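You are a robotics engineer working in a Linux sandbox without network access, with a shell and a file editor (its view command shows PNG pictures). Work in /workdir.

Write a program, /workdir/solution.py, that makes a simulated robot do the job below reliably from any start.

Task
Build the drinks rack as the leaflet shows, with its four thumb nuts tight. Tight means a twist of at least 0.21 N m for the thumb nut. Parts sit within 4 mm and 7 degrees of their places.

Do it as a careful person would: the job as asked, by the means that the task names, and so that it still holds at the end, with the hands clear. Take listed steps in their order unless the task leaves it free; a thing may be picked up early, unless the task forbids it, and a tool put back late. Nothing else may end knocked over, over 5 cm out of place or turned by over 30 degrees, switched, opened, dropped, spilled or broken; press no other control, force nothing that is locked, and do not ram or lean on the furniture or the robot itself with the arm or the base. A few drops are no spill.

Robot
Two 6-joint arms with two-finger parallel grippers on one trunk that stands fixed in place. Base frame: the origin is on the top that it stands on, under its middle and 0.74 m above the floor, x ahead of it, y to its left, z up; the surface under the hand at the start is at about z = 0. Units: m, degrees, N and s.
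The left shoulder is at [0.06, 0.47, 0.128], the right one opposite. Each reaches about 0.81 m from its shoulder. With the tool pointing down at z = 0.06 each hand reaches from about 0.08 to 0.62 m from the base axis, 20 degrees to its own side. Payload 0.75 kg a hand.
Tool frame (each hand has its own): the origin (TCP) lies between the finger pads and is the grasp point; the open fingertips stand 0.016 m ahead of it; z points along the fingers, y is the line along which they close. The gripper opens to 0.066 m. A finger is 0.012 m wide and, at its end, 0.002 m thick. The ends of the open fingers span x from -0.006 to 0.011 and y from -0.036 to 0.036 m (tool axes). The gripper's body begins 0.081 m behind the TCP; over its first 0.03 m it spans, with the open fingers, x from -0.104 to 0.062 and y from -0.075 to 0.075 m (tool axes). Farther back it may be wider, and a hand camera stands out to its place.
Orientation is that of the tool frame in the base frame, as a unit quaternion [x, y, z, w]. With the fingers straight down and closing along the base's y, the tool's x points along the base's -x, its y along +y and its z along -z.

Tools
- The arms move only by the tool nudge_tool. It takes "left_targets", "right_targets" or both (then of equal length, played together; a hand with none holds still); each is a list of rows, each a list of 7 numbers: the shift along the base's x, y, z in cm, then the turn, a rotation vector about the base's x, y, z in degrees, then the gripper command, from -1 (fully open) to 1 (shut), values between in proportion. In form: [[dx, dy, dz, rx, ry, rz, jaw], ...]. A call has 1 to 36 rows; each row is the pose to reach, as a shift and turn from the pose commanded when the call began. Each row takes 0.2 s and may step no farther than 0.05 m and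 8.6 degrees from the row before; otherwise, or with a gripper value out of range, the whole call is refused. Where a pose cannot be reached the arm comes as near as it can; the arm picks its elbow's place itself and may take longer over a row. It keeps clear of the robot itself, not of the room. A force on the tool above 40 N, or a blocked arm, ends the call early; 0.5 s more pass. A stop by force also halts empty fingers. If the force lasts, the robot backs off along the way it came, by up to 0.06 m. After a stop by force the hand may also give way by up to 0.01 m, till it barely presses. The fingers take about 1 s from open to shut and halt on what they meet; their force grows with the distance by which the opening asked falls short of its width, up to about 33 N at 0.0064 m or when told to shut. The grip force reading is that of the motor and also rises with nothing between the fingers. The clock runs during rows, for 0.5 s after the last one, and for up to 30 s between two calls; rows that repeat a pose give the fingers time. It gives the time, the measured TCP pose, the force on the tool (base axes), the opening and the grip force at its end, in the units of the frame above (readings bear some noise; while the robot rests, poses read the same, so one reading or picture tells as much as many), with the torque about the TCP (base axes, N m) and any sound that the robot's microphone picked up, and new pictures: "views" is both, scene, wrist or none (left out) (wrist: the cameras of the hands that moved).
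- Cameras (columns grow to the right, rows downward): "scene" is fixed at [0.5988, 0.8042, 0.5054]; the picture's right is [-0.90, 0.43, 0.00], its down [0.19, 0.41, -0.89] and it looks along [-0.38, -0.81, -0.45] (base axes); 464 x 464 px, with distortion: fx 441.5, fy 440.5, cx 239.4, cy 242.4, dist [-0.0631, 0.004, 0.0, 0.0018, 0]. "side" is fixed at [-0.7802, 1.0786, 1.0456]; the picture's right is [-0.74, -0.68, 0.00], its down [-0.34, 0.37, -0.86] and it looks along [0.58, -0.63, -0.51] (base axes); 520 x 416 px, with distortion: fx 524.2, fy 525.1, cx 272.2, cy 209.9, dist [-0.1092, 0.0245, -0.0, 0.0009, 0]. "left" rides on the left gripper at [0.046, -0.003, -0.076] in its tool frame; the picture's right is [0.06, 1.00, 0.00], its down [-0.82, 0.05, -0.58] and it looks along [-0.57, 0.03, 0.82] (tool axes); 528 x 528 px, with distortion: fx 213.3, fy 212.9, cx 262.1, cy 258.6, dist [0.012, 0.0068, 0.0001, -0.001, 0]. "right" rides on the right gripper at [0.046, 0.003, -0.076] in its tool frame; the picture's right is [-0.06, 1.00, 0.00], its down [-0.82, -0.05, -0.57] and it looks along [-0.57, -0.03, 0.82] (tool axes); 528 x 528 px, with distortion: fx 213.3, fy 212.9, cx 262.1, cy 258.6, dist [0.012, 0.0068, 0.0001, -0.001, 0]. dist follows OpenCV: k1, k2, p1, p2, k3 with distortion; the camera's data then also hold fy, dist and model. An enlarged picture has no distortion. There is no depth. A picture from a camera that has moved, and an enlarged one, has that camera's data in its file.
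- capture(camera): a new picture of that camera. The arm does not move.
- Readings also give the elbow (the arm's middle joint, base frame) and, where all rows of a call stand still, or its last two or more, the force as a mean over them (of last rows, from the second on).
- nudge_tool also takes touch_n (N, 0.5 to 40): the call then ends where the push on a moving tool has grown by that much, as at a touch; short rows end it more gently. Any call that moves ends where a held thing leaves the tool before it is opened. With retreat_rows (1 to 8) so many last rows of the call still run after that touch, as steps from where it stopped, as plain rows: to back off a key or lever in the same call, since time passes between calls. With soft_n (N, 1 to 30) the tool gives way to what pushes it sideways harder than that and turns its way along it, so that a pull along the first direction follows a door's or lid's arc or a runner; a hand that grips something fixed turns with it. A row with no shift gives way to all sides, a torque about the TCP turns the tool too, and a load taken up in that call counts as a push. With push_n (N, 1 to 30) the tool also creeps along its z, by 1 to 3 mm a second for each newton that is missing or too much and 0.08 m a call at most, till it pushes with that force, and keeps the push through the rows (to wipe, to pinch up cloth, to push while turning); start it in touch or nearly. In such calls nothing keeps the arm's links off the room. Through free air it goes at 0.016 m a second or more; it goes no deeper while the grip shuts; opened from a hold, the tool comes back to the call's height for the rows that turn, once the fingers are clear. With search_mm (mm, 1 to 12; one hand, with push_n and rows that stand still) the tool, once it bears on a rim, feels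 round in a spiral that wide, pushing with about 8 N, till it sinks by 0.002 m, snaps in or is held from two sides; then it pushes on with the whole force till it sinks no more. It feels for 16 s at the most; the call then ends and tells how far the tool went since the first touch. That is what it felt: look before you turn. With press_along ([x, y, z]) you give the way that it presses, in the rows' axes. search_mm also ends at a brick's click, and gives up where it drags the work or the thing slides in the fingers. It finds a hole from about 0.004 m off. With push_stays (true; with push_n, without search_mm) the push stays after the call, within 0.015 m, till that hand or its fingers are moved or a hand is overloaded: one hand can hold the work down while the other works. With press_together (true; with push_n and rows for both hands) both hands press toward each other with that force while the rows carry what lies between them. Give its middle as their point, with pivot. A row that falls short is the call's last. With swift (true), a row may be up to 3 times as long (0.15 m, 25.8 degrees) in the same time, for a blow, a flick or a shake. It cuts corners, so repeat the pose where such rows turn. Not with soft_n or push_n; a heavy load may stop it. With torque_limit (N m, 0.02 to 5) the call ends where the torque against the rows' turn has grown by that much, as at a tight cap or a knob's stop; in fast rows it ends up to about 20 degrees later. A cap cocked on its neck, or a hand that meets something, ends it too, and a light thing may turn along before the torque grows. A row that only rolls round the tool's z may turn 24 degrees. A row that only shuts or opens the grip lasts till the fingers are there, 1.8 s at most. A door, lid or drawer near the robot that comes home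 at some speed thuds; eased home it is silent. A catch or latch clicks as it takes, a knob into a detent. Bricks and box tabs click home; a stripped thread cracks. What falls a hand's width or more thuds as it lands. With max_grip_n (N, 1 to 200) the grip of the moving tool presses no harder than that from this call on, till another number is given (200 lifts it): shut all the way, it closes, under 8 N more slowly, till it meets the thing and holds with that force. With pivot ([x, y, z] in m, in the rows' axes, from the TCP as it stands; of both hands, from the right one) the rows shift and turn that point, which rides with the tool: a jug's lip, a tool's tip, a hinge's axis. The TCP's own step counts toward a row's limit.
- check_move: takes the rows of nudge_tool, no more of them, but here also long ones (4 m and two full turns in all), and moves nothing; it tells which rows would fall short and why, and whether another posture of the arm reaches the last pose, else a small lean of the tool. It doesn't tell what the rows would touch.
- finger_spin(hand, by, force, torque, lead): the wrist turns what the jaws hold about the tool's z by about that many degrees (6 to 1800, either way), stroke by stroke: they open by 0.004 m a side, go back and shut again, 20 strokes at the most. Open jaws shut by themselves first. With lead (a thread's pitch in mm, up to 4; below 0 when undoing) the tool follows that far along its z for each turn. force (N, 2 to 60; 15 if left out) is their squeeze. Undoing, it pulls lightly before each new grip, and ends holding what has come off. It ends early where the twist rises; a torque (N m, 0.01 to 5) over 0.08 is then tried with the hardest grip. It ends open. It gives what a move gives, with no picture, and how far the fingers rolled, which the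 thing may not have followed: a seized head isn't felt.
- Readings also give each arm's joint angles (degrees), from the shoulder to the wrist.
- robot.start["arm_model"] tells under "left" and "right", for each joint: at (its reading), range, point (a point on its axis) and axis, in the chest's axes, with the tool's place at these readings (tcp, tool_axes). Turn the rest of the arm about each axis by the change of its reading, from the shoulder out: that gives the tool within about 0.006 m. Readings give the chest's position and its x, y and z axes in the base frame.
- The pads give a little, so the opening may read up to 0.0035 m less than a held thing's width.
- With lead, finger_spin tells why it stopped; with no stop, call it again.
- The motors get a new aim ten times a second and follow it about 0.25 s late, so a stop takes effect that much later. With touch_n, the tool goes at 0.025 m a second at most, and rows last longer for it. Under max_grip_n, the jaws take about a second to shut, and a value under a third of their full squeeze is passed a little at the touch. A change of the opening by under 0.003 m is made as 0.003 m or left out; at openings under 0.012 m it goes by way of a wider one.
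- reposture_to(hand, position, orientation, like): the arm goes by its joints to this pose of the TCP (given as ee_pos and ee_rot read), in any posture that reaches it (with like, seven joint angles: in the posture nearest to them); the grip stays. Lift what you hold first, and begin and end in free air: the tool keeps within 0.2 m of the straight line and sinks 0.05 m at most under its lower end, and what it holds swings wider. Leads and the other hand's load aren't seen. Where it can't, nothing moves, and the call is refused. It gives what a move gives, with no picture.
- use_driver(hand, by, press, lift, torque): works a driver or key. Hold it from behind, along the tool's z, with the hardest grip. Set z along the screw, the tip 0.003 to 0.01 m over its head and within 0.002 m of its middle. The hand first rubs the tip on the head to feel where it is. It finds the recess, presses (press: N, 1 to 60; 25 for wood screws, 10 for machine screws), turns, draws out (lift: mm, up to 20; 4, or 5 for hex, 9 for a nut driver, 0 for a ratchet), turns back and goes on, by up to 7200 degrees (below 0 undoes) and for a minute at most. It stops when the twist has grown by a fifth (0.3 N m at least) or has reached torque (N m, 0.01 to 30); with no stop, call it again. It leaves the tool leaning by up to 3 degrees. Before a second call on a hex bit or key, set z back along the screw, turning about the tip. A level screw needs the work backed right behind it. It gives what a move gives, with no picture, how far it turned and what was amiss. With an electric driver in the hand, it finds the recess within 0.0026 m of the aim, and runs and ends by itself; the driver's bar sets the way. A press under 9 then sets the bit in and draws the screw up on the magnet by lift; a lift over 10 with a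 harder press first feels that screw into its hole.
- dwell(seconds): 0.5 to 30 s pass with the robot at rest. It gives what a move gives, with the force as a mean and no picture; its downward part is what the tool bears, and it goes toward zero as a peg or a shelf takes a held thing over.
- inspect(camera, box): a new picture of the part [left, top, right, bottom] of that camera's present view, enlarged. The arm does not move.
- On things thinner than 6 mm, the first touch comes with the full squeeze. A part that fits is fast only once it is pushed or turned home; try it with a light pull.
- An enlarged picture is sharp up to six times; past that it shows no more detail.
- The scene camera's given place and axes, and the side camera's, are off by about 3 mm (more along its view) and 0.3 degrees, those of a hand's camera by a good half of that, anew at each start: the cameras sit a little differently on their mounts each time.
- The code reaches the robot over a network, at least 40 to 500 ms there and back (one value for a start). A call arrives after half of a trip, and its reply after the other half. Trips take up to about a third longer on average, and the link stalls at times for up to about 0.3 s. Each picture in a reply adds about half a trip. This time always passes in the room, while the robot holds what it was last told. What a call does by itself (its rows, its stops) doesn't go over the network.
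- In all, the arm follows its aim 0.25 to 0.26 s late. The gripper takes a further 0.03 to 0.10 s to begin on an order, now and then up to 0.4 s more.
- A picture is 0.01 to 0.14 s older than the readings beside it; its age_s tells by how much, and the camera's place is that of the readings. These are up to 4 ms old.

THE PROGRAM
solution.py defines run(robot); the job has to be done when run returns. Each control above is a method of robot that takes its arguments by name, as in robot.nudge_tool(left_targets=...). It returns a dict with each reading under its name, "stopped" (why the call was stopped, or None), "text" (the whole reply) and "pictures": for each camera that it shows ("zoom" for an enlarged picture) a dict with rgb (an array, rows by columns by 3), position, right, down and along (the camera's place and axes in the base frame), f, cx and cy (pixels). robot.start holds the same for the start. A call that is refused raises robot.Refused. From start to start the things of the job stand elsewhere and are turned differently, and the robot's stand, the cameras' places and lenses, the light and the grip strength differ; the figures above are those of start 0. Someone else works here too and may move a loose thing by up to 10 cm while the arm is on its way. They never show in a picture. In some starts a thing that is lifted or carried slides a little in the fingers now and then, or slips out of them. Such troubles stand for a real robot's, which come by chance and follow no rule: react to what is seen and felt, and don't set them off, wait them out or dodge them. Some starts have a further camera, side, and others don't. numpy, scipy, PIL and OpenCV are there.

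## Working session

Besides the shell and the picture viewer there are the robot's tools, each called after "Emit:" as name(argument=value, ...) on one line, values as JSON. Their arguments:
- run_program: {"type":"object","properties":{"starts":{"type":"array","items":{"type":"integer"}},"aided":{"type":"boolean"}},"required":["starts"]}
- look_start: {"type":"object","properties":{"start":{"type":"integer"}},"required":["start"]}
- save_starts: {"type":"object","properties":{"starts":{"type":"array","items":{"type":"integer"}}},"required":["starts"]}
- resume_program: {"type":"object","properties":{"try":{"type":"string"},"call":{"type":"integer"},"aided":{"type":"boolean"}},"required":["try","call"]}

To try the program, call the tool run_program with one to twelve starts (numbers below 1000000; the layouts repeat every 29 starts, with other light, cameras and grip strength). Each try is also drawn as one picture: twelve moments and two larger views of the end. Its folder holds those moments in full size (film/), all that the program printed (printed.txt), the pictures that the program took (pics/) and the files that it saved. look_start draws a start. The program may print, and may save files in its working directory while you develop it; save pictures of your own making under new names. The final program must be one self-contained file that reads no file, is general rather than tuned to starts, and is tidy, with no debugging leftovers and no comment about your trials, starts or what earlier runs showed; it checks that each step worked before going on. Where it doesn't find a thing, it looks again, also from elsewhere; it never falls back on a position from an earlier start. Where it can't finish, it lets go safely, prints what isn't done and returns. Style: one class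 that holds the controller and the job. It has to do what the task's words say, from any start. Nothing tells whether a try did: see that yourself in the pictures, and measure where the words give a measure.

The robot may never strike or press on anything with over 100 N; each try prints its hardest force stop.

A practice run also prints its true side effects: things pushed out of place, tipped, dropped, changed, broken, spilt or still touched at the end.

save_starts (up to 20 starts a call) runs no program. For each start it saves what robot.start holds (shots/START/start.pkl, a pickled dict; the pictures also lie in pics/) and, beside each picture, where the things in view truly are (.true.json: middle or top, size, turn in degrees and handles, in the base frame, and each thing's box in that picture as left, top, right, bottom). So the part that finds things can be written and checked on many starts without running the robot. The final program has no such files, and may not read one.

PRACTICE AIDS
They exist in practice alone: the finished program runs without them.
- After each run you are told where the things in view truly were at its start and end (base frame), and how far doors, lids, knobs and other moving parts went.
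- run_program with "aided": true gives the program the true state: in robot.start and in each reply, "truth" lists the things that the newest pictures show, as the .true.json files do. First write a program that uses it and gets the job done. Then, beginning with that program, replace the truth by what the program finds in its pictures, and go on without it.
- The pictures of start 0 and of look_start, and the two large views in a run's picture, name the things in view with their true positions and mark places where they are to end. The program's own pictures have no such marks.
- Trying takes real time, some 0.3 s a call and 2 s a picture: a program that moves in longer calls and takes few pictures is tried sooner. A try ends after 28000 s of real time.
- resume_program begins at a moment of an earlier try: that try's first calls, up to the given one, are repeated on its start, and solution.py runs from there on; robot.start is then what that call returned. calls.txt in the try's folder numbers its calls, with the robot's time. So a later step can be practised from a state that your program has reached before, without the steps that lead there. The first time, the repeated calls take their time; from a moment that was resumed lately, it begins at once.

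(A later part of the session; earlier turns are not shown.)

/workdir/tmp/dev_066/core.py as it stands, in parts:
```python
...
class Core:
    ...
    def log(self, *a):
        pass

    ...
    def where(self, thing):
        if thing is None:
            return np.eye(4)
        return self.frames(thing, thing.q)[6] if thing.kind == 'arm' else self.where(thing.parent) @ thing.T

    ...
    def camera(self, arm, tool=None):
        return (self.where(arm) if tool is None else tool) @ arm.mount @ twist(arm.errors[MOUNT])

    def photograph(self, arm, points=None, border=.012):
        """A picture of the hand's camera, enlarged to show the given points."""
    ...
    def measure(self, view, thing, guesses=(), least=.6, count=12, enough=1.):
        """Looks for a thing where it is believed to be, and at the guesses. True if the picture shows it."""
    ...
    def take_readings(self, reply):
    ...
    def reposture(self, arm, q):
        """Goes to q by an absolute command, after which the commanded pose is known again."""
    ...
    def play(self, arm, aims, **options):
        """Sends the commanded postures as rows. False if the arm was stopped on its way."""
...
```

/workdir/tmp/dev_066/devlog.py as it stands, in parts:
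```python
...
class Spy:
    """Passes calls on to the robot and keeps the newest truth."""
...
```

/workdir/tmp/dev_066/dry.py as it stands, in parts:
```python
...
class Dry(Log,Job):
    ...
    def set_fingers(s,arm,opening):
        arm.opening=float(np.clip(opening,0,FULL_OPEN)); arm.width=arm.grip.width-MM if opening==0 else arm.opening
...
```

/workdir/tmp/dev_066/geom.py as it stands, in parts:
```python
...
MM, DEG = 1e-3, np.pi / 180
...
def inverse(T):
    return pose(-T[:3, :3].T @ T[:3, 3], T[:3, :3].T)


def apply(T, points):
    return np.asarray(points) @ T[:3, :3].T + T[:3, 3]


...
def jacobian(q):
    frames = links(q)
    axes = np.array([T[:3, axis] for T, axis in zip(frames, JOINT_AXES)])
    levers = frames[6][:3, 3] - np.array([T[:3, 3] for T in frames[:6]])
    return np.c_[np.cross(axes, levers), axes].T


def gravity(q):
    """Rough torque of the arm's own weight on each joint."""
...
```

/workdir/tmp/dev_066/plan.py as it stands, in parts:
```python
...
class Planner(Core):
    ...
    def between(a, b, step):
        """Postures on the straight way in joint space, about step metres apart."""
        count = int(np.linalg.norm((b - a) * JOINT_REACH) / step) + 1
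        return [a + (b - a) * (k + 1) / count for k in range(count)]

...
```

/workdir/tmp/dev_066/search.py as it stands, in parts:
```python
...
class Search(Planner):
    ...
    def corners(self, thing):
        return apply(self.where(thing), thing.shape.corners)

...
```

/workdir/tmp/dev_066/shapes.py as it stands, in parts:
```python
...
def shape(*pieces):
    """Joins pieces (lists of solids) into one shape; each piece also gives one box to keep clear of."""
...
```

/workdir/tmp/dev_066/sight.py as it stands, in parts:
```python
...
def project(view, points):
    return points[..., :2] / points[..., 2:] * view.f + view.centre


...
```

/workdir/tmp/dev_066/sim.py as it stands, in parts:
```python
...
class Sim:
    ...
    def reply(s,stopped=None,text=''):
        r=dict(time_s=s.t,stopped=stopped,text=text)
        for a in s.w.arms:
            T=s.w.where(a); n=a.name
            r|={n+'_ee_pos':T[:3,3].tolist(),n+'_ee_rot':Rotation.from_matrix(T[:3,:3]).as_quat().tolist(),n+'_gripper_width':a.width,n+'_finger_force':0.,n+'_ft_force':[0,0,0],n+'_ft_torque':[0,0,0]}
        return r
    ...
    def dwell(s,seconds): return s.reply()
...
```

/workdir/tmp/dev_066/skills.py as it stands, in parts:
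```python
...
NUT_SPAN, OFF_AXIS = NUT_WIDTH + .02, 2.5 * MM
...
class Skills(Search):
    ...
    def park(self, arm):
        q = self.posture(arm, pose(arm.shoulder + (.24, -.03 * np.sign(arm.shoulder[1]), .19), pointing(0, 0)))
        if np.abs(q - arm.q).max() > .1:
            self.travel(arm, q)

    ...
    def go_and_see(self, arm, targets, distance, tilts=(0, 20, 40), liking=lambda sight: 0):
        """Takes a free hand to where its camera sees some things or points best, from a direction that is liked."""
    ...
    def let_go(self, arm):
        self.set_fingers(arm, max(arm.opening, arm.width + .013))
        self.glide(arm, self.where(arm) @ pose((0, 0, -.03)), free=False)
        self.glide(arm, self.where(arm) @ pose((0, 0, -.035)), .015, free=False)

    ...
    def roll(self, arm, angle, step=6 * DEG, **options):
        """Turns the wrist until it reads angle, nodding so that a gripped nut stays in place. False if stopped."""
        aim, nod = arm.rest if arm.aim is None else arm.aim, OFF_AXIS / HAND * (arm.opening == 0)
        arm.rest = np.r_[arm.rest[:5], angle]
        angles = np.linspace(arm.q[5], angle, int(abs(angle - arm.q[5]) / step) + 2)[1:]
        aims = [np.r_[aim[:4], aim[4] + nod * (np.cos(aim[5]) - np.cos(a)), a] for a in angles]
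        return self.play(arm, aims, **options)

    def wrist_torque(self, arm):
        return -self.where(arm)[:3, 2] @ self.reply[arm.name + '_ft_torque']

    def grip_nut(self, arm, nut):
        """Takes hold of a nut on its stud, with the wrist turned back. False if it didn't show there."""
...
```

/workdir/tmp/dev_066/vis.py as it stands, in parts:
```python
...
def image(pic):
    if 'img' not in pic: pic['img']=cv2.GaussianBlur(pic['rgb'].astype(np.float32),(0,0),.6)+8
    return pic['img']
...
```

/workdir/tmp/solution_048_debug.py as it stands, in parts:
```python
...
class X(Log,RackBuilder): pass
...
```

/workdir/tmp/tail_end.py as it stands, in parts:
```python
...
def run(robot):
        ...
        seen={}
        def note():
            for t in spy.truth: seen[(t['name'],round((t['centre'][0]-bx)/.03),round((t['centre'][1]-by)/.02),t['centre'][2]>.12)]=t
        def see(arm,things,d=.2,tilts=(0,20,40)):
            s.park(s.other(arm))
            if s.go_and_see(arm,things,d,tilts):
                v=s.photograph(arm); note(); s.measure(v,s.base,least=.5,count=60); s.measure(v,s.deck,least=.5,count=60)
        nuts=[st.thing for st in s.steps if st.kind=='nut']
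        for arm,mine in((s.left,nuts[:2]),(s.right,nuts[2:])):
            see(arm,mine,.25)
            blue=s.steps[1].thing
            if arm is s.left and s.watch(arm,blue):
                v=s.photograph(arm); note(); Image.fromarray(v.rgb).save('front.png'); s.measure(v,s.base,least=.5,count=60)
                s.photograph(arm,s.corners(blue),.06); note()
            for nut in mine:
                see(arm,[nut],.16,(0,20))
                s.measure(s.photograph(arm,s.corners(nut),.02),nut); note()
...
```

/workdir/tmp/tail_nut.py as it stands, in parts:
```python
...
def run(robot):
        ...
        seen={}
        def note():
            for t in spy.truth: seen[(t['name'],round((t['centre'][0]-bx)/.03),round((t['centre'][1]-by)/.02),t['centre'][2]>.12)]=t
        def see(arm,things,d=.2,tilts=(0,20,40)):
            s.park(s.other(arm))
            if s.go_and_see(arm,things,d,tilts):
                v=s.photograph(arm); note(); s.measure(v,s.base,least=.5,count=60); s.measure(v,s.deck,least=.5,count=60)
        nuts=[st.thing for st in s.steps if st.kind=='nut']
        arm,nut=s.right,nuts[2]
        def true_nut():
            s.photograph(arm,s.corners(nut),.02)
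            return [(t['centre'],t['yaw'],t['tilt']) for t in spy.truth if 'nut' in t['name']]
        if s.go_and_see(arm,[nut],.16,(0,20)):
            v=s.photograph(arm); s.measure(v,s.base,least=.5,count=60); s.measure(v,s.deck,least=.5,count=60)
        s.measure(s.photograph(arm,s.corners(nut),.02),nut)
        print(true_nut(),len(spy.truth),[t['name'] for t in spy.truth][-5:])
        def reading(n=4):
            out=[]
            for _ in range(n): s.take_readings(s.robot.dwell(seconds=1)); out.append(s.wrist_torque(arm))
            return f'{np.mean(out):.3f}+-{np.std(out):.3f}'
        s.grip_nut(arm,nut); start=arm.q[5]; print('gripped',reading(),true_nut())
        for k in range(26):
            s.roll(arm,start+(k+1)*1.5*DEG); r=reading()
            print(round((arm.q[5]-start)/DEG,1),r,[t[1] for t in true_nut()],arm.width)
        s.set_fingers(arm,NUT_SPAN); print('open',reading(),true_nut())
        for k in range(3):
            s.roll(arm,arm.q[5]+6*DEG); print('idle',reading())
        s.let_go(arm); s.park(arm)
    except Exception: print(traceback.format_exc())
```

Emit:
resume_program(try="067_start256", call=1429, aided=true)

```text
start 256: the program ran to its end; ended at 2437 s after 202 calls; force stops 0; side effects: none; picture: runs/070_start256/film.png
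truly, at the start (base frame, m): upper deck middle [0.09, 0.261, 0.015], turned 172.0 degrees; rack post middle [0.445, -0.303, 0.091], turned -90.0 degrees; bay divider middle [0.245, -0.312, 0.033], turned -90.0 degrees; rack post middle [0.445, -0.361, 0.091], turned -90.0 degrees; bay divider middle [0.245, -0.364, 0.033], turned -90.0 degrees; rack post middle [0.445, -0.419, 0.091], turned -90.0 degrees; bay divider middle [0.245, -0.416, 0.033], turned -90.0 degrees; rack post middle [0.445, -0.477, 0.091], turned -90.0 degrees; bay divider middle [0.245, -0.468, 0.033], turned -90.0 degrees; red bay tag middle [0.424, -0.125, 0.015], turned -126.0 degrees; orange bay tag middle [0.311, 0.212, 0.015], turned -106.0 degrees; yellow bay tag middle [0.136, -0.168, 0.015], turned 150.0 degrees; green bay tag middle [0.31, 0.366, 0.015], turned -39.0 degrees; blue bay tag middle [0.45, -0.008, 0.015], turned 135.0 degrees; purple bay tag middle [0.126, -0.044, 0.015], turned -172.0 degrees; drinks sign middle [0.355, -0.39, 0.038], turned -90.0 degrees
truly, at the end (base frame, m): upper deck middle [0.31, -0.065, 0.169], turned -90.0 degrees; rack post middle [0.253, -0.21, 0.101], turned -2.0 degrees; bay divider middle [0.312, -0.108, 0.197], turned -90.0 degrees; rack post middle [0.365, -0.21, 0.101], turned -90.0 degrees; bay divider middle [0.312, -0.022, 0.197], turned -90.0 degrees; rack post middle [0.255, 0.08, 0.101], turned 0.0 degrees; bay divider middle [0.312, -0.108, 0.043], turned -90.0 degrees; rack post middle [0.366, 0.08, 0.101], turned -1.0 degrees; bay divider middle [0.312, -0.021, 0.043], turned -90.0 degrees; red bay tag middle [0.247, 0.021, 0.187], turned -90.0 degrees; orange bay tag middle [0.247, -0.065, 0.187], turned -90.0 degrees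; yellow bay tag middle [0.248, -0.151, 0.187], turned 90.0 degrees; green bay tag middle [0.247, 0.021, 0.033], turned -90.0 degrees; blue bay tag middle [0.247, -0.064, 0.033], turned 90.0 degrees; purple bay tag middle [0.247, -0.15, 0.033], turned -90.0 degrees; drinks sign middle [0.374, -0.065, 0.202], turned -90.0 degrees
[] 16 ['yellow bay tag', 'green bay tag', 'blue bay tag', 'purple bay tag', 'drinks sign']
gripped 0.005+-0.009 []
1.3 0.058+-0.026 [] 0.0264
2.3 0.095+-0.021 [] 0.0264
3.9 0.125+-0.021 [] 0.0264
5.4 0.140+-0.026 [] 0.0264
6.8 0.182+-0.029 [] 0.0264
8.5 0.174+-0.030 [] 0.0264
9.7 0.180+-0.016 [] 0.0264
11.7 0.173+-0.036 [] 0.0264
13.0 0.202+-0.037 [] 0.0264
14.6 0.195+-0.032 [] 0.0264
15.7 0.230+-0.021 [] 0.0264
17.8 0.215+-0.054 [] 0.0264
19.0 0.212+-0.047 [] 0.0264
20.5 0.205+-0.069 [] 0.0264
22.1 0.230+-0.035 [] 0.0264
23.3 0.265+-0.042 [] 0.0264
25.2 0.228+-0.053 [] 0.0264
26.2 0.222+-0.057 [] 0.0264
28.1 0.177+-0.042 [] 0.0266
29.4 0.225+-0.030 [] 0.0266
31.0 0.202+-0.048 [] 0.0266
32.6 0.170+-0.044 [] 0.0268
34.0 0.210+-0.029 [] 0.0268
35.9 0.198+-0.029 [] 0.0268
36.8 0.202+-0.033 [] 0.0268
38.6 0.182+-0.029 [] 0.0268
open 0.020+-0.025 []
idle 0.060+-0.014
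idle 0.055+-0.017
idle 0.055+-0.022
```

```bash
cd /workdir && cat > tmp/phase.py <<'EOF'
"""phase.py run first last : turn of the nut against the deck's edge in each close-up"""
import sys,glob,json,numpy as np,cv2
from scipy.optimize import least_squares
from scipy.ndimage import map_coordinates,gaussian_filter
def load(f):
    j=json.load(open(f[:-4]+'.json')); im=cv2.imread(f).astype(np.float32)
    R=np.c_[j['right'],j['down'],j['along']]; p=np.array(j['position'])
    g=np.log(gaussian_filter(im.mean(2),1.0)+4)
    def at(P):
        c=(P-p)@R; return map_coordinates(g,[j['cy']+j['f']*c[...,1]/c[...,2],j['cx']+j['f']*c[...,0]/c[...,2]],order=1,cval=np.nan)
    def ground(u,v,z):
        d=R@[(u-j['cx'])/j['f'],(v-j['cy'])/j['f'],1]; return p+d*(z-p[2])/d[2]
    return im,at,ground,p,R
def analyse(f,N=16,ztop=.187):
    im,at,ground,p,R=load(f); H=im.shape[0]
    a=np.radians(np.arange(0,360,1.)); r=np.arange(11,17.5,.03)*1e-3; best=None
    c0=ground(H*.51,H*.53,ztop)
    aa=a[::6]; ring=np.c_[np.cos(aa),np.sin(aa),0*aa]
    for dx in np.arange(-8,8.1,.5):
        for dy in np.arange(-8,8.1,.5):
            for rad in (13.4,14,14.6):
                c=c0+[dx*1e-3,dy*1e-3,0]; s=np.nanmean(np.clip(at(c+ring*(rad+.5)*1e-3)-at(c+ring*(rad-.5)*1e-3),-.3,.3))
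                if best is None or s>best[0]: best=s,c,rad
    _,c,rad=best
    prof=at(c+r[None,:,None]*np.c_[np.cos(a),np.sin(a),0*a][:,None]); d=prof[:,6:]-prof[:,:-6]; rr=r[3:-3]*1e3
    d[:,np.abs(rr-rad)>1]=0; d=np.nan_to_num(d); k=d.argmax(1); w=np.clip(d.max(1)/.12,0,1)**2; rho=rr[k]
    def model(x):
        t=(a-x[3])%(2*np.pi/N)-np.pi/N
        return x[0]/np.cos(t)+x[1]*np.cos(a)+x[2]*np.sin(a)+x[4]*np.cos(2*a)+x[5]*np.sin(2*a)
    fit=min((least_squares(lambda x:w*(model(x)-rho),[rad,0,0,ph,0,0],loss='cauchy',f_scale=.05) for ph in np.arange(4)*np.pi/2/N),key=lambda s:s.cost)
    # the deck's edges: the strongest straight edges outside the nut, in the deck's plane
    u=np.arange(-45,45,.15)*1e-3; X,Y=np.meshgrid(u,u); G=at(np.dstack([X+c[0],Y+c[1],0*X+ztop-.016]))
    gy,gx=np.gradient(G); mag=np.nan_to_num(np.hypot(gx,gy)); ang=np.nan_to_num(np.arctan2(gy,gx)); ys,xs=np.nonzero(mag>.02)
    keep=np.hypot(X[ys,xs],Y[ys,xs])>.017; ys,xs=ys[keep],xs[keep]; top=(0,0)
    for th in np.radians(np.arange(-9,9,.1)):
        sc=0
        for q in (th,th+np.pi/2):
            m=np.abs(np.cos(ang[ys,xs]-q))>.98; h=np.bincount(np.round(xs[m]*np.cos(q)+ys[m]*np.sin(q)).astype(int)+900,np.minimum(mag[ys,xs][m],.1),1); sc+=np.sort(h)[-6:].sum()
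        if sc>top[0]: top=sc,th
    return np.degrees(fit.x[3]),np.degrees(top[1]),fit.cost,np.degrees(np.arctan2(R[1,0],R[0,0])),fit.x[0]
if __name__=='__main__':
    run,lo,hi=sys.argv[1],int(sys.argv[2]),int(sys.argv[3]); N=int(sys.argv[4]) if len(sys.argv)>4 else 16; last=None
    for f in sorted(glob.glob(f'runs/{run}/pics/*_zoom.png'),key=lambda f:int(f.split('/')[-1].split('_')[0])):
        n=int(f.split('/')[-1].split('_')[0])
        if lo<=n<=hi:
            ph,deck,cost,cam,rad=analyse(f,N); v=ph-deck; step=360/N
            v=v%step if last is None else last+(v-last+step/2)%step-step/2; last=v
            print(n,f'camera {cam:7.1f} deck {deck:5.1f} nut {v:6.1f} cost {cost:.3f} r {rad:.2f}')
EOF
for N in 12 14 16 18 20 24; do echo N=$N $(python3 tmp/phase.py 069_start256 1645 1645 $N); done; python3 tmp/phase.py 069_start256 1630 1668
```

```text
N=12 1645 camera -88.9 deck 1.4 nut 21.2 cost 0.913 r 13.62
N=14 1645 camera -88.9 deck 1.4 nut 19.1 cost 0.643 r 13.56
N=16 1645 camera -88.9 deck 1.4 nut 19.7 cost 0.859 r 13.63
N=18 1645 camera -88.9 deck 1.4 nut 1.2 cost 0.837 r 13.60
N=20 1645 camera -88.9 deck 1.4 nut 5.2 cost 0.829 r 13.66
N=24 1645 camera -88.9 deck 1.4 nut 14.0 cost 0.844 r 13.66
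1630 camera   127.7 deck   3.8 nut    0.5 cost 0.753 r 14.48
1631 camera   127.7 deck   3.8 nut   -2.1 cost 0.803 r 14.26
1634 camera   -86.8 deck   0.9 nut    3.1 cost 0.622 r 13.61
1645 camera   -88.9 deck   1.4 nut   -2.8 cost 0.859 r 13.63
1648 camera   -91.4 deck   1.4 nut   -2.9 cost 0.870 r 13.67
1651 camera   -93.5 deck   1.4 nut   -8.6 cost 0.799 r 13.61
1654 camera   -95.4 deck   1.4 nut  -10.0 cost 0.895 r 13.62
1657 camera   -97.8 deck   1.3 nut   -7.3 cost 0.723 r 13.59
1660 camera   -99.8 deck   1.2 nut   -7.6 cost 0.727 r 13.57
1668 camera  -118.1 deck   1.5 nut   -3.9 cost 0.638 r 13.56
```

```bash
cd /workdir && python3 - <<'EOF'
import sys; sys.path.insert(0,'tmp')
from phase import *
out=[]
for n in (1513,1567,1634,1668,1645,1660):
    im,at,ground,p,R=load(f'runs/069_start256/pics/{n}_zoom.png'); H=im.shape[0]; c=ground(H*.51,H*.53,.187)
    u=np.linspace(-.021,.021,440); X,Y=np.meshgrid(u,-u); G=np.nan_to_num(at(np.dstack([X+c[0],Y+c[1],0*X+.187])))
    lo,hi=np.percentile(G,[3,70]); out.append(np.clip((G-lo)/(hi-lo),0,1)*255)
cv2.imwrite('tmp/t.png',np.vstack([np.hstack(out[:3]),np.hstack(out[3:])]))
print(H)
EOF
```

```text
528[ WARN:0@0.439] global loadsave.cpp:1063 imwrite_ Unsupported depth image for selected encoder is fallbacked to CV_8U.
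```

View /workdir/tmp/t.png

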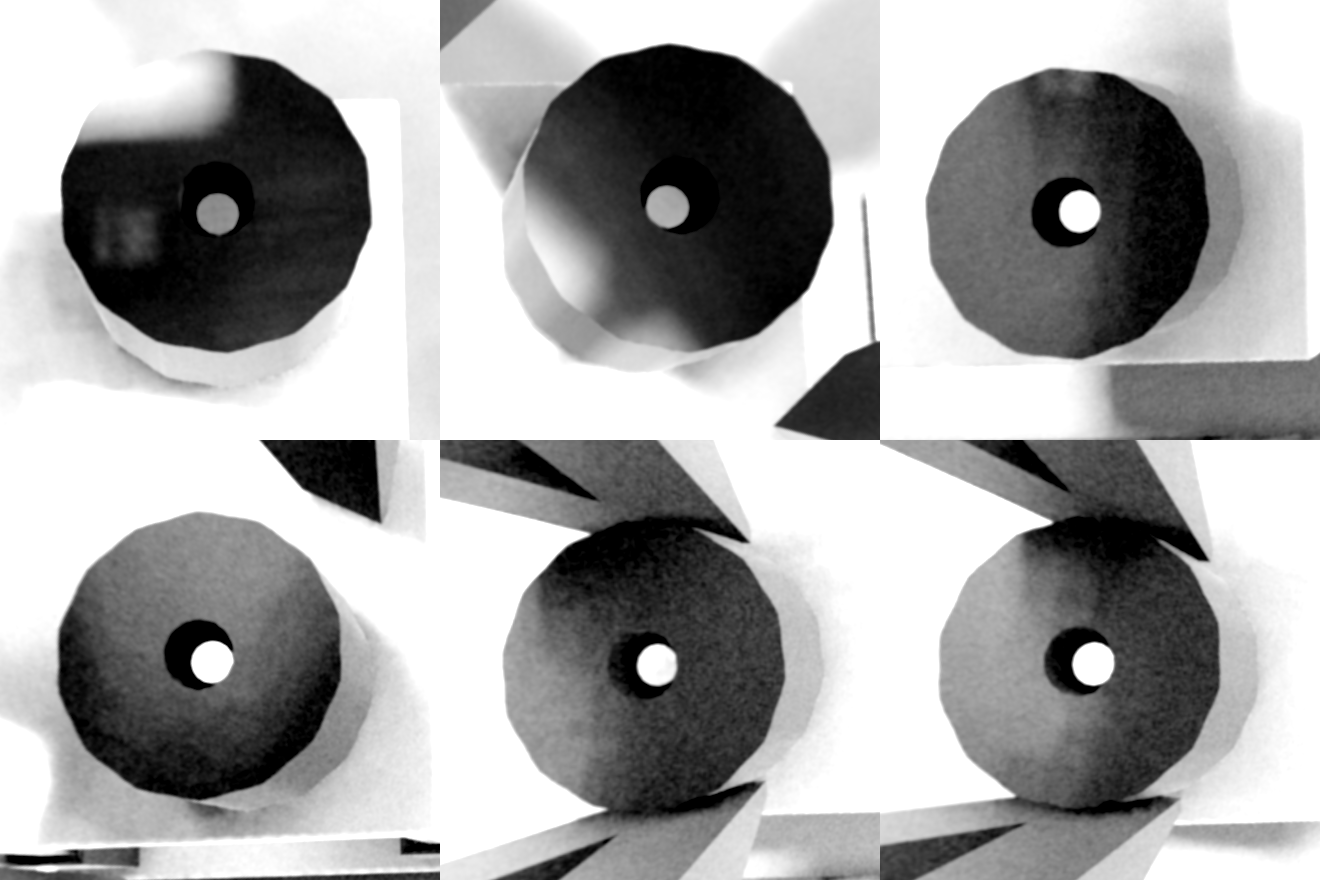

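```bash
cd /workdir && python3 - <<'EOF'
s=open('tmp/phase.py').read()
s=s.replace("""        t=(a-x[3])%(2*np.pi/N)-np.pi/N
        return x[0]/np.cos(t)+x[1]*np.cos(a)""","""        return x[0]+x[6]*np.cos(N*(a-x[3]))+x[1]*np.cos(a)""")
s=s.replace("[rad,0,0,ph,0,0],loss","[rad,0,0,ph,0,0,.15],bounds=([-99]*6+[0],99),loss").replace("fit.x[0]\n","fit.x[6]\n").replace("else 16","else 14")
open('tmp/phase.py','w').write(s)
EOF
for N in 12 13 14 15 16 18; do echo N=$N $(python3 tmp/phase.py 069_start256 1634 1634 $N); done; echo; python3 tmp/phase.py 069_start256 1630 1668; echo; ls runs/070_start256/pics | grep png | sort -n | sed -n '1p;$p'; python3 tmp/phase.py 070_start256 0 9999
```

```text
N=12 1634 camera -86.8 deck 0.9 nut 26.9 cost 0.554 r 0.03
N=13 1634 camera -86.8 deck 0.9 nut 22.9 cost 0.554 r 0.05
N=14 1634 camera -86.8 deck 0.9 nut 18.8 cost 0.172 r 0.13
N=15 1634 camera -86.8 deck 0.9 nut 1.6 cost 0.556 r 0.03
N=16 1634 camera -86.8 deck 0.9 nut 2.3 cost 0.557 r 0.03
N=18 1634 camera -86.8 deck 0.9 nut 10.5 cost 0.562 r 0.01

1630 camera   127.7 deck   3.8 nut   19.3 cost 0.765 r 0.08
1631 camera   127.7 deck   3.8 nut   19.0 cost 0.768 r 0.09
1634 camera   -86.8 deck   0.9 nut   18.8 cost 0.172 r 0.13
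1645 camera   -88.9 deck   1.4 nut   18.9 cost 0.601 r 0.12
1648 camera   -91.4 deck   1.4 nut   18.9 cost 0.577 r 0.13
1651 camera   -93.5 deck   1.4 nut   18.0 cost 0.483 r 0.13
1654 camera   -95.4 deck   1.4 nut   16.5 cost 0.696 r 0.09
1657 camera   -97.8 deck   1.3 nut   14.5 cost 0.385 r 0.13
1660 camera   -99.8 deck   1.2 nut   13.3 cost 0.355 r 0.13
1668 camera  -118.1 deck   1.5 nut   13.1 cost 0.129 r 0.13

1504_zoom.png
1685_zoom.png
1504 camera   126.6 deck  -9.0 nut    0.0 cost 0.004 r 0.11
1505 camera   126.6 deck   3.9 nut   -7.1 cost 0.911 r 0.11
1506 camera   126.6 deck   4.0 nut   -9.0 cost 0.798 r 0.08
1509 camera   -86.3 deck   0.9 nut   -6.9 cost 0.123 r 0.13
1522 camera   -85.8 deck   1.2 nut   -6.7 cost 0.454 r 0.13
1528 camera   -87.1 deck   1.3 nut   -6.6 cost 0.430 r 0.13
1534 camera   -88.1 deck   1.3 nut   -7.3 cost 0.746 r 0.08
1540 camera   -89.7 deck   1.4 nut   -6.9 cost 0.407 r 0.13
1546 camera   -91.1 deck   1.4 nut   -5.5 cost 0.782 r 0.07
1552 camera   -92.5 deck   1.4 nut   -7.4 cost 0.395 r 0.13
1558 camera   -94.1 deck   1.4 nut   -8.2 cost 0.441 r 0.13
1564 camera   -95.4 deck   1.4 nut   -9.3 cost 0.432 r 0.13
1570 camera   -97.4 deck   1.2 nut  -10.9 cost 0.386 r 0.13
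1576 camera   -98.7 deck   1.1 nut  -11.7 cost 0.410 r 0.13
1582 camera  -100.2 deck   1.3 nut  -13.1 cost 0.381 r 0.13
1588 camera  -101.5 deck   1.2 nut  -14.1 cost 0.394 r 0.13
1595 camera  -103.4 deck   1.2 nut  -15.4 cost 0.421 r 0.13
1601 camera  -104.7 deck   1.4 nut  -16.1 cost 0.844 r 0.10
1607 camera  -106.0 deck   1.2 nut  -17.4 cost 0.482 r 0.13
1613 camera  -107.8 deck   1.0 nut  -18.1 cost 0.526 r 0.13
1619 camera  -109.0 deck   1.4 nut  -20.0 cost 0.400 r 0.13
1625 camera  -110.8 deck   1.4 nut  -21.3 cost 0.440 r 0.13
1631 camera  -111.9 deck   1.4 nut  -21.7 cost 0.422 r 0.13
1637 camera  -113.7 deck   1.5 nut  -21.1 cost 0.739 r 0.10
1643 camera  -114.9 deck   1.4 nut  -22.3 cost 0.476 r 0.13
1649 camera  -116.6 deck   1.4 nut  -23.2 cost 0.848 r 0.10
1655 camera  -118.2 deck   1.4 nut  -21.3 cost 0.788 r 0.06
1661 camera  -119.5 deck   1.5 nut  -23.6 cost 0.783 r 0.06
1667 camera  -121.3 deck   1.7 nut  -25.8 cost 0.782 r 0.09
1673 camera  -122.3 deck   1.5 nut  -26.2 cost 0.793 r 0.09
1679 camera  -124.0 deck   1.5 nut  -26.2 cost 0.749 r 0.11
1685 camera  -124.5 deck   1.7 nut  -24.6 cost 0.159 r 0.13
```

```bash
cd /workdir && python3 tmp/phase.py 069_start256 1509 1567; echo; python3 tmp/phase.py 069_start256 1573 1620; echo; python3 tmp/phase.py 069_start256 1674 1706
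```

```text
1509 camera   113.0 deck   2.2 nut   14.1 cost 0.583 r 0.12
1510 camera   113.0 deck   2.3 nut   13.8 cost 0.522 r 0.12
1513 camera  -172.8 deck   1.7 nut   14.8 cost 0.145 r 0.14
1520 camera  -174.7 deck   3.5 nut   12.8 cost 0.467 r 0.13
1523 camera  -177.1 deck   2.2 nut   14.0 cost 0.402 r 0.14
1526 camera  -179.3 deck   2.0 nut   13.8 cost 0.437 r 0.14
1529 camera   178.7 deck   1.4 nut   14.2 cost 0.491 r 0.13
1532 camera   176.5 deck   2.3 nut   13.4 cost 0.525 r 0.13
1535 camera   174.2 deck   8.9 nut    6.7 cost 0.480 r 0.13
1538 camera   171.8 deck   7.5 nut    7.9 cost 0.516 r 0.13
1541 camera   169.4 deck   2.8 nut   13.3 cost 0.486 r 0.14
1544 camera   166.8 deck   2.8 nut   13.1 cost 0.353 r 0.13
1547 camera   164.3 deck   2.2 nut   13.5 cost 0.489 r 0.14
1550 camera   161.6 deck  -2.9 nut   18.9 cost 0.431 r 0.14
1553 camera   159.3 deck  -5.7 nut   21.0 cost 0.382 r 0.16
1556 camera   157.1 deck  -9.0 nut   24.3 cost 0.461 r 0.15
1559 camera   154.9 deck  -9.0 nut   23.8 cost 0.411 r 0.15
1567 camera   137.0 deck   3.5 nut   12.3 cost 0.216 r 0.14

1573 camera   134.1 deck   0.5 nut    8.5 cost 0.694 r 0.12
1574 camera   134.1 deck   0.5 nut    8.7 cost 0.691 r 0.11
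1578 camera   176.3 deck   0.1 nut    9.6 cost 0.205 r 0.13
1585 camera   174.0 deck   8.9 nut    1.1 cost 0.442 r 0.14
1588 camera   171.4 deck   6.9 nut    3.2 cost 0.502 r 0.12
1591 camera   168.9 deck   4.6 nut    5.6 cost 0.477 r 0.13
1594 camera   166.7 deck   1.9 nut    8.5 cost 0.442 r 0.14
1597 camera   164.4 deck   0.5 nut    9.2 cost 0.491 r 0.13
1600 camera   162.4 deck  -1.9 nut   10.3 cost 0.490 r 0.15
1603 camera   160.2 deck  -4.4 nut   11.1 cost 0.385 r 0.13
1606 camera   158.2 deck  -6.3 nut   11.2 cost 0.467 r 0.14
1609 camera   156.2 deck  -8.9 nut   12.1 cost 0.413 r 0.14
1612 camera   154.1 deck   1.0 nut    0.9 cost 0.414 r 0.14
1620 camera   136.4 deck   2.6 nut   -0.2 cost 0.151 r 0.14

1674 camera  -112.2 deck   1.6 nut   14.8 cost 0.556 r 0.13
1675 camera  -112.2 deck   1.6 nut   13.5 cost 0.402 r 0.13
1678 camera   -73.4 deck   1.1 nut   14.5 cost 0.124 r 0.13
1685 camera   -75.8 deck   0.9 nut   15.0 cost 0.701 r 0.12
1688 camera   -78.2 deck   1.1 nut   14.4 cost 0.905 r 0.07
1692 camera   -80.6 deck  -6.6 nut   21.9 cost 0.875 r 0.09
1695 camera   -83.1 deck  -9.0 nut   25.1 cost 0.584 r 0.11
1698 camera   -85.4 deck  -9.0 nut   23.9 cost 0.397 r 0.13
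1706 camera  -103.6 deck   8.9 nut   31.8 cost 0.208 r 0.12
```

```bash
cd /workdir && python3 - <<'EOF'
L=[l.split() for l in open('runs/067_start256/calls.txt')]
code={'nudge_tool':'n','inspect':'I','dwell':'D','reposture_to':'R'}
out='';last=0
for l in L:
    if not l[0].isdigit(): print(' '.join(l)); continue
    n,t=int(l[0]),float(l[1]); 
    if 620<n<1200:
        if n%50==0: out+=f'\n{n} {t:.0f}s '
        c=code.get(l[3],'?'); out+=c if t-last<4 or c!='n' else 'N'
    last=t
print(out)
EOF
cat dev/replay.py; grep -n "finger_spin" -r dev/*.py | head; grep -il "crack" runs/*/out.txt runs/*/printed.txt | head; grep -l finger_spin runs/*/solution.py | head
```

```text
nnnnnnnInnnnnnnnnInnnnnnnnNIn
650 949s InnnnnnnINIInnnnnnnnnnnnnIInnnINnInnnnnnNNnnnInnnn
700 1018s nnNNnnnInnnnnnnnnNNnnnInnnnnNNnnnInnnnnNNnnnInnnnn
750 1122s NNnnnInnnnnNnnnnnnnnnnnInnnnnnnnnnnnnnnnnnnnnnnnnn
800 1191s nnnnDnDnnInnnnnDnDnDnDnnInnnnnDnDnnnnNInInnnnnnnIN
850 1258s nInnInnnINNInInnnnnnnINIInnnnnIInnnINnInnnnnnNNnnn
900 1340s InnnnnnNNnnnInnnnnnNNnnnInnnnnNNnnnInnNNnnnInnNNnn
950 1455s nInnNNnnnInnnnnnnnnnnnnnnnDnnDnDnDnDnnnnnInnnnnnnn
1000 1521s nDnDnnnInnnnnDnnnnNnnInInnnnnnnINnInnInnnINNInInnn
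1050 1601s nnnnINIInnnnnIInnnINnInnnnnnNNnnnInnnnnnNNnnnInnNN
1100 1694s nnnInnnnnNNnnnInnNNnnnInnnnnNNnnnInnNnnnnnnnnnnnnn
1150 1796s nInnnnnnnnnnnnnnnnnnDnDnDnDnnnnNInnnnnnnnNNIIInIII
"""Offline helpers: a restored state with saved pictures."""
import os; os.environ['OMP_NUM_THREADS']='1'
from devlog import *
import json,sys
class Rb:
    Refused=KeyError; start={}
    def inspect(s,camera,box): return dict(pictures=dict(zoom=s.pic))
    def check_move(s,**k): return dict(text='')
class X(Log,Job):
    save_fits=False
    def say(s,*a): print(*a)
def load(run,n):
    r=Rb(); s=resumed(X,r,f'/workdir/runs/{run}/state{n}.pkl'); s.run=run; s.rb=r; return s
def shot(s,arm,n):
    D=f'/workdir/runs/{s.run}/'; calls=[int(l.split()[0]) for l in open(D+'calls.txt') if l.split()[-1]=='inspect']
    b=D+'pics/'+sorted((f[:-5] for f in os.listdir(D+'pics') if f.endswith('zoom.json')),key=lambda f:int(f.split('_')[0]))[calls.index(n)-len(calls)]
    p=json.load(open(b+'.json')); p['rgb']=np.array(Image.open(b+'.png').convert('RGB')); s.rb.pic=p
    return s.photograph(arm)
dev/sim.py:58:    def finger_spin(s,hand,**k):
runs/019_start3/solution.py
runs/020_start3/solution.py
runs/021_start3/solution.py
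```

```bash
cd /workdir && python3 - <<'EOF'
s=open('tmp/tail_end.py').read()
i=s.index("        for arm,mine in(")
head='''from scipy.optimize import least_squares
from scipy.ndimage import map_coordinates
def lobes(s,view,nut):
    """absolute turn of the nut's lobes (deg), in the believed frame"""
    C=inverse(s.camera(view.arm)); g=np.log(view.image.mean(2)); c0=apply(s.where(nut),(0,0,.016))
    def at(P):
        u=project(view,apply(C,P)); return map_coordinates(g,[u[...,1],u[...,0]],order=1,mode='nearest')
    a=np.radians(np.arange(0,360,1.)); ring=np.c_[np.cos(a),np.sin(a),0*a]
    cands=np.array([(x,y,r) for x in np.arange(-3,3.1,.4) for y in np.arange(-3,3.1,.4) for r in (13.6,14,14.4)])*MM
    cs=c0+cands*[1,1,0]; rg=ring[::6]
    sc=np.clip(at(cs[:,None]+rg*(cands[:,2,None,None]+.4*MM))-at(cs[:,None]+rg*(cands[:,2,None,None]-.4*MM)),-.3,.3).mean(1)
    c,rad=cs[sc.argmax()],cands[sc.argmax(),2]/MM
    r=rad+np.arange(-1,1,.03); prof=at(c+r[None,:,None]*MM*ring[:,None]); d=prof[:,6:]-prof[:,:-6]
    w=np.clip(d.max(1)/.12,0,1)**2; rho=r[3:-3][d.argmax(1)]
    A=np.c_[a*0+1,np.cos(a),np.sin(a),np.cos(2*a),np.sin(2*a),np.cos(14*a),np.sin(14*a)]; ww=w
    for width in (.5,.3,.2,.1,.1,.06,.06,.06):
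        x=np.linalg.lstsq(A*ww[:,None]**.5,rho*ww**.5,rcond=None)[0]; ww=w/(1+((A@x-rho)/width)**2)
    return np.degrees(np.arctan2(x[6],x[5]))/14,np.hypot(x[5],x[6])
class Angle:
    def __init__(o,s,arm,nut): o.s,o.arm,o.nut,o.last,o.zero=s,arm,nut,None,0
    def __call__(o):
        v,amp=lobes(o.s,o.s.photograph(o.arm,o.s.corners(o.nut),.02),o.nut); v=-v; step=360/14
        if o.last is None: o.last=o.zero=v
        v=o.last+(v-o.last+8)%step-8
        if amp>.07: o.last=v
        return f'{v-o.zero:.1f}'+'?'*bool(amp<.09)
'''
open('tmp/probe_head.py','w').write(head+s[:i])
open('tmp/tail_nut.py','w').write(head+s[:i]+'''        arm,nut=s.right,nuts[2]
        if s.go_and_see(arm,[nut],.16,(0,20)):
            v=s.photograph(arm); s.measure(v,s.base,least=.5,count=60); s.measure(v,s.deck,least=.5,count=60)
        s.measure(s.photograph(arm,s.corners(nut),.02),nut)
        angle=Angle(s,arm,nut)
        def stroke(name,step,count,rate=6):
            s.grip_nut(arm,nut); start=arm.q[5]; out=[f'{name} w{arm.width} f{arm.squeeze} nut {angle()}']
            for k in range(count):
                s.roll(arm,start+(k+1)*step*DEG,rate*DEG); t1=s.wrist_torque(arm); s.take_readings(s.robot.dwell(seconds=.5)); t2=s.wrist_torque(arm)
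                out.append(f'{(arm.q[5]-start)/DEG:.0f}:{t1:.2f},{t2:.2f}>{angle()}')
            s.set_fingers(arm,NUT_SPAN); out.append('open '+angle()); print(' '.join(out))
        stroke('A',4,30); stroke('B',2,14); stroke('C',20,6); stroke('D',2,14)
        idle=[]
        for k in range(8): s.roll(arm,arm.q[5]+4*DEG); t1=s.wrist_torque(arm); s.take_readings(s.robot.dwell(seconds=.5)); idle.append((t1,s.wrist_torque(arm)))
        print('idle',np.mean(idle,0)*100,np.std(idle,0)*100)
        s.let_go(arm); s.park(arm)
    except Exception: print(traceback.format_exc())
''')
EOF
python3 dev/build.py debug tmp/tail_nut.py
```

```text
(no output)
```

Emit:
resume_program(try="067_start256", call=1429)

```text
start 256: the program ran to its end; ended at 2394 s after 258 calls; force stops 0; side effects: none; picture: runs/071_start256/film.png
truly, at the start (base frame, m): upper deck middle [0.09, 0.261, 0.015], turned 172.0 degrees; rack post middle [0.445, -0.303, 0.091], turned -90.0 degrees; bay divider middle [0.245, -0.312, 0.033], turned -90.0 degrees; rack post middle [0.445, -0.361, 0.091], turned -90.0 degrees; bay divider middle [0.245, -0.364, 0.033], turned -90.0 degrees; rack post middle [0.445, -0.419, 0.091], turned -90.0 degrees; bay divider middle [0.245, -0.416, 0.033], turned -90.0 degrees; rack post middle [0.445, -0.477, 0.091], turned -90.0 degrees; bay divider middle [0.245, -0.468, 0.033], turned -90.0 degrees; red bay tag middle [0.424, -0.125, 0.015], turned -126.0 degrees; orange bay tag middle [0.311, 0.212, 0.015], turned -106.0 degrees; yellow bay tag middle [0.136, -0.168, 0.015], turned 150.0 degrees; green bay tag middle [0.31, 0.366, 0.015], turned -39.0 degrees; blue bay tag middle [0.45, -0.008, 0.015], turned 135.0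 degrees; purple bay tag middle [0.126, -0.044, 0.015], turned -172.0 degrees; drinks sign middle [0.355, -0.39, 0.038], turned -90.0 degrees
truly, at the end (base frame, m): upper deck middle [0.308, -0.068, 0.169], turned -92.0 degrees; rack post middle [0.247, -0.212, 0.101], turned -4.0 degrees; bay divider middle [0.309, -0.112, 0.197], turned -91.0 degrees; rack post middle [0.359, -0.215, 0.101], turned -92.0 degrees; bay divider middle [0.311, -0.026, 0.197], turned -92.0 degrees; rack post middle [0.258, 0.078, 0.101], turned -2.0 degrees; bay divider middle [0.309, -0.111, 0.043], turned -92.0 degrees; rack post middle [0.369, 0.074, 0.101], turned -3.0 degrees; bay divider middle [0.312, -0.025, 0.043], turned -92.0 degrees; red bay tag middle [0.248, 0.019, 0.187], turned -92.0 degrees; orange bay tag middle [0.246, -0.066, 0.187], turned -92.0 degrees; yellow bay tag middle [0.243, -0.152, 0.187], turned 88.0 degrees; green bay tag middle [0.248, 0.019, 0.033], turned -92.0 degrees; blue bay tag middle [0.246, -0.066, 0.033], turned 88.0 degrees; purple bay tag middle [0.243, -0.152, 0.033], turned -92.0 degrees; drinks sign middle [0.372, -0.071, 0.202], turned -92.0 degrees
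A w0.0264 f26.0 nut 0.0 4:0.20,0.14>-0.1 7:0.34,0.25>0.1 11:0.36,0.27>3.2 15:0.41,0.28>6.1 19:0.43,0.32>9.3 24:0.37,0.28>10.5 27:0.33,0.30>10.4 31:0.31,0.22>10.8 35:0.21,0.18>10.8 40:0.17,0.15>10.7 44:0.16,0.09>10.5 48:0.24,0.18>11.0 51:0.47,0.39>11.2 55:0.32,0.23>11.7 59:0.38,0.32>11.7 63:0.31,0.22>11.6 68:0.22,0.20>12.2 72:0.14,0.16>12.1 75:0.18,0.16>12.0 80:0.37,0.32>12.0 83:0.45,0.37>12.4 87:0.46,0.37>13.2 91:0.46,0.36>13.6 95:0.40,0.36>13.7 99:0.27,0.25>14.2 103:0.33,0.30>14.5 107:0.37,0.28>14.3 111:0.40,0.35>14.5 116:0.19,0.17>15.4 120:0.16,0.12>12.4? open 14.4
B w0.0614 f0.1 nut 15.6 2:0.06,0.07>15.8 4:0.06,0.07>15.8 6:0.05,-0.01>15.7 8:0.03,0.04>15.5 10:0.04,0.06>15.8 12:0.06,0.07>15.6 14:0.03,0.04>15.8 16:0.07,0.07>15.8 18:0.06,0.04>15.7 20:0.02,0.04>15.7 22:0.04,0.03>15.5 24:0.06,0.05>15.5 26:0.04,0.07>15.6 28:0.01,0.08>15.7 open 15.8
C w0.0266 f25.9 nut 15.5 20:0.23,0.14>15.3 40:0.24,0.19>15.8 59:0.41,0.34>16.2 80:0.20,0.15>16.2 100:0.25,0.24>16.6 120:0.14,0.10>16.4? open 17.3
D w0.0264 f26.1 nut 17.5 1:0.38,0.25>17.7 3:0.36,0.27>18.0 5:0.31,0.22>18.1 8:0.31,0.25>18.3 9:0.27,0.23>18.5 11:0.27,0.24>18.6 13:0.20,0.21>19.0 15:0.21,0.12>18.9 18:0.11,0.09>18.5 19:0.13,0.12>18.6 22:0.15,0.13>18.7 24:0.18,0.09>18.6 25:0.33,0.24>19.0 27:0.37,0.30>18.9 open 19.3
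idle [3.86 5.87] [2.71 1.9 ]
```

```bash
cd /workdir && grep REPLY runs/071_start256/out.txt | head; for d in runs/04[3-8]_*; do echo -n "$(basename $d):$(grep SCREW $d/out.txt | awk '{print $NF}' | sort -n | tail -1) "; done; echo; cat tmp/probe_head.py > tmp/tail_nut.py; cat >> tmp/tail_nut.py <<'EOF'
        arm,nut=s.right,nuts[2]
        if s.go_and_see(arm,[nut],.16,(0,20)):
            v=s.photograph(arm); s.measure(v,s.base,least=.5,count=60); s.measure(v,s.deck,least=.5,count=60)
        s.measure(s.photograph(arm,s.corners(nut),.02),nut)
        angle=Angle(s,arm,nut)
        s.grip_nut(arm,nut); start=arm.q[5]; j0=s.reply['right_joint angles'][6]; print('nut',angle())
        def now(): return f"{s.wrist_torque(arm):.2f}/{s.reply['right_joint angles'][6]-j0:.1f}"
        def step(a):
            s.roll(arm,start+a*DEG); out=[f'{a:5.1f}',now()]
            for t in (.5,.5,1,2): s.take_readings(s.robot.dwell(seconds=t)); out.append(now())
            print(*out,'nut',angle())
        for a in np.arange(1.5,15.1,1.5): step(a)
        for a in (14.5,14,13.5,13,12.5,13,13.5,14,14.5,15): step(a)
        s.set_fingers(arm,NUT_SPAN); print('open',angle())
        for a in (17,19,17,15): step(a)
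        s.let_go(arm); s.park(arm)
    except Exception: print(traceback.format_exc())
EOF
python3 dev/build.py debug tmp/tail_nut.py
```

```text
043_start16: 044_start100: 044_start101:25.7 044_start102:26.8 044_start103:29.3 044_start104:33.6 044_start105: 044_start106:33.3 044_start107:33.5 045_start1: 045_start10: 045_start3: 045_start4: 045_start7: 045_start8: 046_start1: 046_start12: 046_start4: 046_start8: 047_start108: 047_start109:28.9 047_start110:33.5 047_start111:33.6 047_start112:33.6 047_start113:21.5 047_start114:33.5 047_start115:20.5 047_start116:30.7 047_start117:31.0 048_start118:27.6 048_start119:33.5 048_start120:33.4 048_start121:29.8 048_start122:22.7 048_start123:33.6 048_start124:33.7 048_start125:31.7 048_start126:33.7 048_start127:22.7 048_start128:23.7 048_start137:33.7 
```

Emit:
resume_program(try="067_start256", call=1429)

```text
start 256: the program ran to its end; ended at 2388 s after 163 calls; force stops 0; side effects: none; picture: runs/072_start256/film.png
truly, at the start (base frame, m): upper deck middle [0.09, 0.261, 0.015], turned 172.0 degrees; rack post middle [0.445, -0.303, 0.091], turned -90.0 degrees; bay divider middle [0.245, -0.312, 0.033], turned -90.0 degrees; rack post middle [0.445, -0.361, 0.091], turned -90.0 degrees; bay divider middle [0.245, -0.364, 0.033], turned -90.0 degrees; rack post middle [0.445, -0.419, 0.091], turned -90.0 degrees; bay divider middle [0.245, -0.416, 0.033], turned -90.0 degrees; rack post middle [0.445, -0.477, 0.091], turned -90.0 degrees; bay divider middle [0.245, -0.468, 0.033], turned -90.0 degrees; red bay tag middle [0.424, -0.125, 0.015], turned -126.0 degrees; orange bay tag middle [0.311, 0.212, 0.015], turned -106.0 degrees; yellow bay tag middle [0.136, -0.168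, 0.015], turned 150.0 degrees; green bay tag middle [0.31, 0.366, 0.015], turned -39.0 degrees; blue bay tag middle [0.45, -0.008, 0.015], turned 135.0 degrees; purple bay tag middle [0.126, -0.044, 0.015], turned -172.0 degrees; drinks sign middle [0.355, -0.39, 0.038], turned -90.0 degrees
truly, at the end (base frame, m): upper deck middle [0.31, -0.065, 0.169], turned -90.0 degrees; rack post middle [0.254, -0.21, 0.101], turned -2.0 degrees; bay divider middle [0.312, -0.108, 0.197], turned -89.0 degrees; rack post middle [0.365, -0.21, 0.101], turned -90.0 degrees; bay divider middle [0.312, -0.022, 0.197], turned -90.0 degrees; rack post middle [0.255, 0.08, 0.101], turned 0.0 degrees; bay divider middle [0.312, -0.108, 0.043], turned -90.0 degrees; rack post middle [0.366, 0.08, 0.101], turned -1.0 degrees; bay divider middle [0.312, -0.021, 0.043], turned -90.0 degrees; red bay tag middle [0.247, 0.021, 0.187], turned -90.0 degrees; orange bay tag middle [0.247, -0.065, 0.187], turned -90.0 degrees; yellow bay tag middle [0.248, -0.151, 0.187], turned 90.0 degrees; green bay tag middle [0.247, 0.021, 0.033], turned -90.0 degrees; blue bay tag middle [0.247, -0.064, 0.033], turned 90.0 degrees; purple bay tag middle [0.247, -0.15, 0.033], turned -90.0 degrees; drinks sign middle [0.374, -0.065, 0.202], turned -90.0 degrees
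nut -0.0
  1.5 0.10/1.3 0.08/1.4 0.06/1.4 0.04/1.4 0.05/1.4 nut -0.2
  3.0 0.14/2.6 0.11/2.6 0.11/2.6 0.11/2.7 0.09/2.7 nut -0.0
  4.5 0.18/3.6 0.17/3.9 0.13/3.9 0.13/3.9 0.10/4.0 nut -0.1
  6.0 0.22/5.5 0.18/5.6 0.14/5.7 0.11/5.7 0.13/5.7 nut 0.2
  7.5 0.29/6.5 0.25/6.8 0.21/6.9 0.16/6.9 0.15/7.0 nut 0.7
  9.0 0.30/8.2 0.25/8.3 0.22/8.4 0.15/8.5 0.13/8.5 nut 1.7
 10.5 0.32/9.6 0.22/9.7 0.19/9.8 0.21/9.9 0.18/10.0 nut 2.1
 12.0 0.33/11.3 0.26/11.4 0.23/11.5 0.20/11.6 0.13/11.6 nut 3.6
 13.5 0.31/12.7 0.25/12.8 0.20/12.9 0.15/13.0 0.14/13.1 nut 4.6
 15.0 0.37/14.0 0.29/14.1 0.23/14.2 0.17/14.3 0.15/14.4 nut 5.4
 14.5 0.00/14.4 0.08/14.4 0.03/14.4 0.02/14.4 0.07/14.4 nut 5.5
 14.0 0.04/14.4 0.04/14.4 0.05/14.4 0.01/14.4 0.03/14.4 nut 5.3
 13.5 -0.10/14.1 -0.10/14.0 -0.04/14.0 -0.01/14.0 -0.10/13.9 nut 5.5
 13.0 -0.14/13.5 -0.17/13.4 -0.12/13.4 -0.11/13.3 -0.09/13.3 nut 5.2
 12.5 -0.24/13.1 -0.18/13.0 -0.15/12.9 -0.10/12.9 -0.07/12.8 nut 5.1
 13.0 -0.01/12.8 -0.01/12.8 0.01/12.8 0.03/12.8 -0.00/12.8 nut 5.0
 13.5 0.20/12.9 0.10/12.9 0.15/12.9 0.12/12.9 0.12/12.9 nut 5.1
 14.0 0.30/13.1 0.24/13.3 0.22/13.3 0.18/13.4 0.15/13.5 nut 5.4
 14.5 0.32/13.5 0.21/13.7 0.19/13.7 0.17/13.8 0.15/13.9 nut 5.9
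 15.0 0.32/14.1 0.28/14.2 0.24/14.3 0.19/14.4 0.13/14.5 nut 6.3
open 6.6
 17.0 0.06/16.4 0.04/16.4 0.02/16.4 0.05/16.4 0.06/16.4 nut 6.6
 19.0 0.04/18.6 0.04/18.6 0.06/18.6 0.06/18.6 0.04/18.6 nut 6.6
 17.0 -0.05/17.2 -0.03/17.2 -0.03/17.2 -0.04/17.2 -0.04/17.1 nut 6.6
 15.0 -0.09/15.5 -0.09/15.4 -0.02/15.4 -0.05/15.4 -0.09/15.4 nut 6.5
```

```bash
cd /workdir && cat > tmp/tail_fric.py <<'EOF'
def run(robot):
    s=X(Spy(robot))
    try:
        for arm in (s.right,):
            q0=arm.q.copy(); s.reposture(arm,q0)
            def tau(): return jacobian(arm.q).T@np.r_[s.reply[arm.name+'_ft_force'],s.reply[arm.name+'_ft_torque']]
            def test(q,j,n=8):
                s.play(arm,s.between(arm.aim,q,.04)); out={1:[],-1:[]}; lag={1:[],-1:[]}; at=q.copy()
                for d in (1,-1,1,-1):
                    at=at+d*2*DEG*np.eye(6)[j]; s.play(arm,[at])
                    for k in range(n):
                        at=at+d*1.5*DEG*np.eye(6)[j]; s.play(arm,[at]); out[d].append(tau()[j]); lag[d].append((at-arm.q)[j]/DEG)
                a,b=np.mean(out[1]),np.mean(out[-1]); la,lb=np.mean(lag[1]),np.mean(lag[-1])
                print(arm.name,'joint',j+1,np.round(q/DEG),f'gravity {gravity(q+7*DEG*np.eye(6)[j])[j]:.3f} friction {(b-a)/2:.3f} +- {np.std(out[1])/(4*n)**.5:.3f} mean {(a+b)/2:.3f} lag {(la-lb)/2:.2f} sag {(la+lb)/2:.2f}')
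            slope=q0[1]+q0[2]
            down=np.r_[q0[:3],0,np.pi/2-slope,0]; flat=np.r_[q0[:3],0,max(-slope,16*DEG),0]
            for q6 in (-97,83): test(np.r_[down[:5],q6*DEG],5,12)
            test(down-[0,0,0,0,7*DEG,0],4); test((down+flat)/2,4); test(flat,4)
            for q6 in (83,-7,-97): test(np.r_[flat[:5],q6*DEG],5,12)
    except Exception: print(traceback.format_exc())
EOF
python3 dev/build.py debug tmp/tail_fric.py
```

```text
(no output)
```

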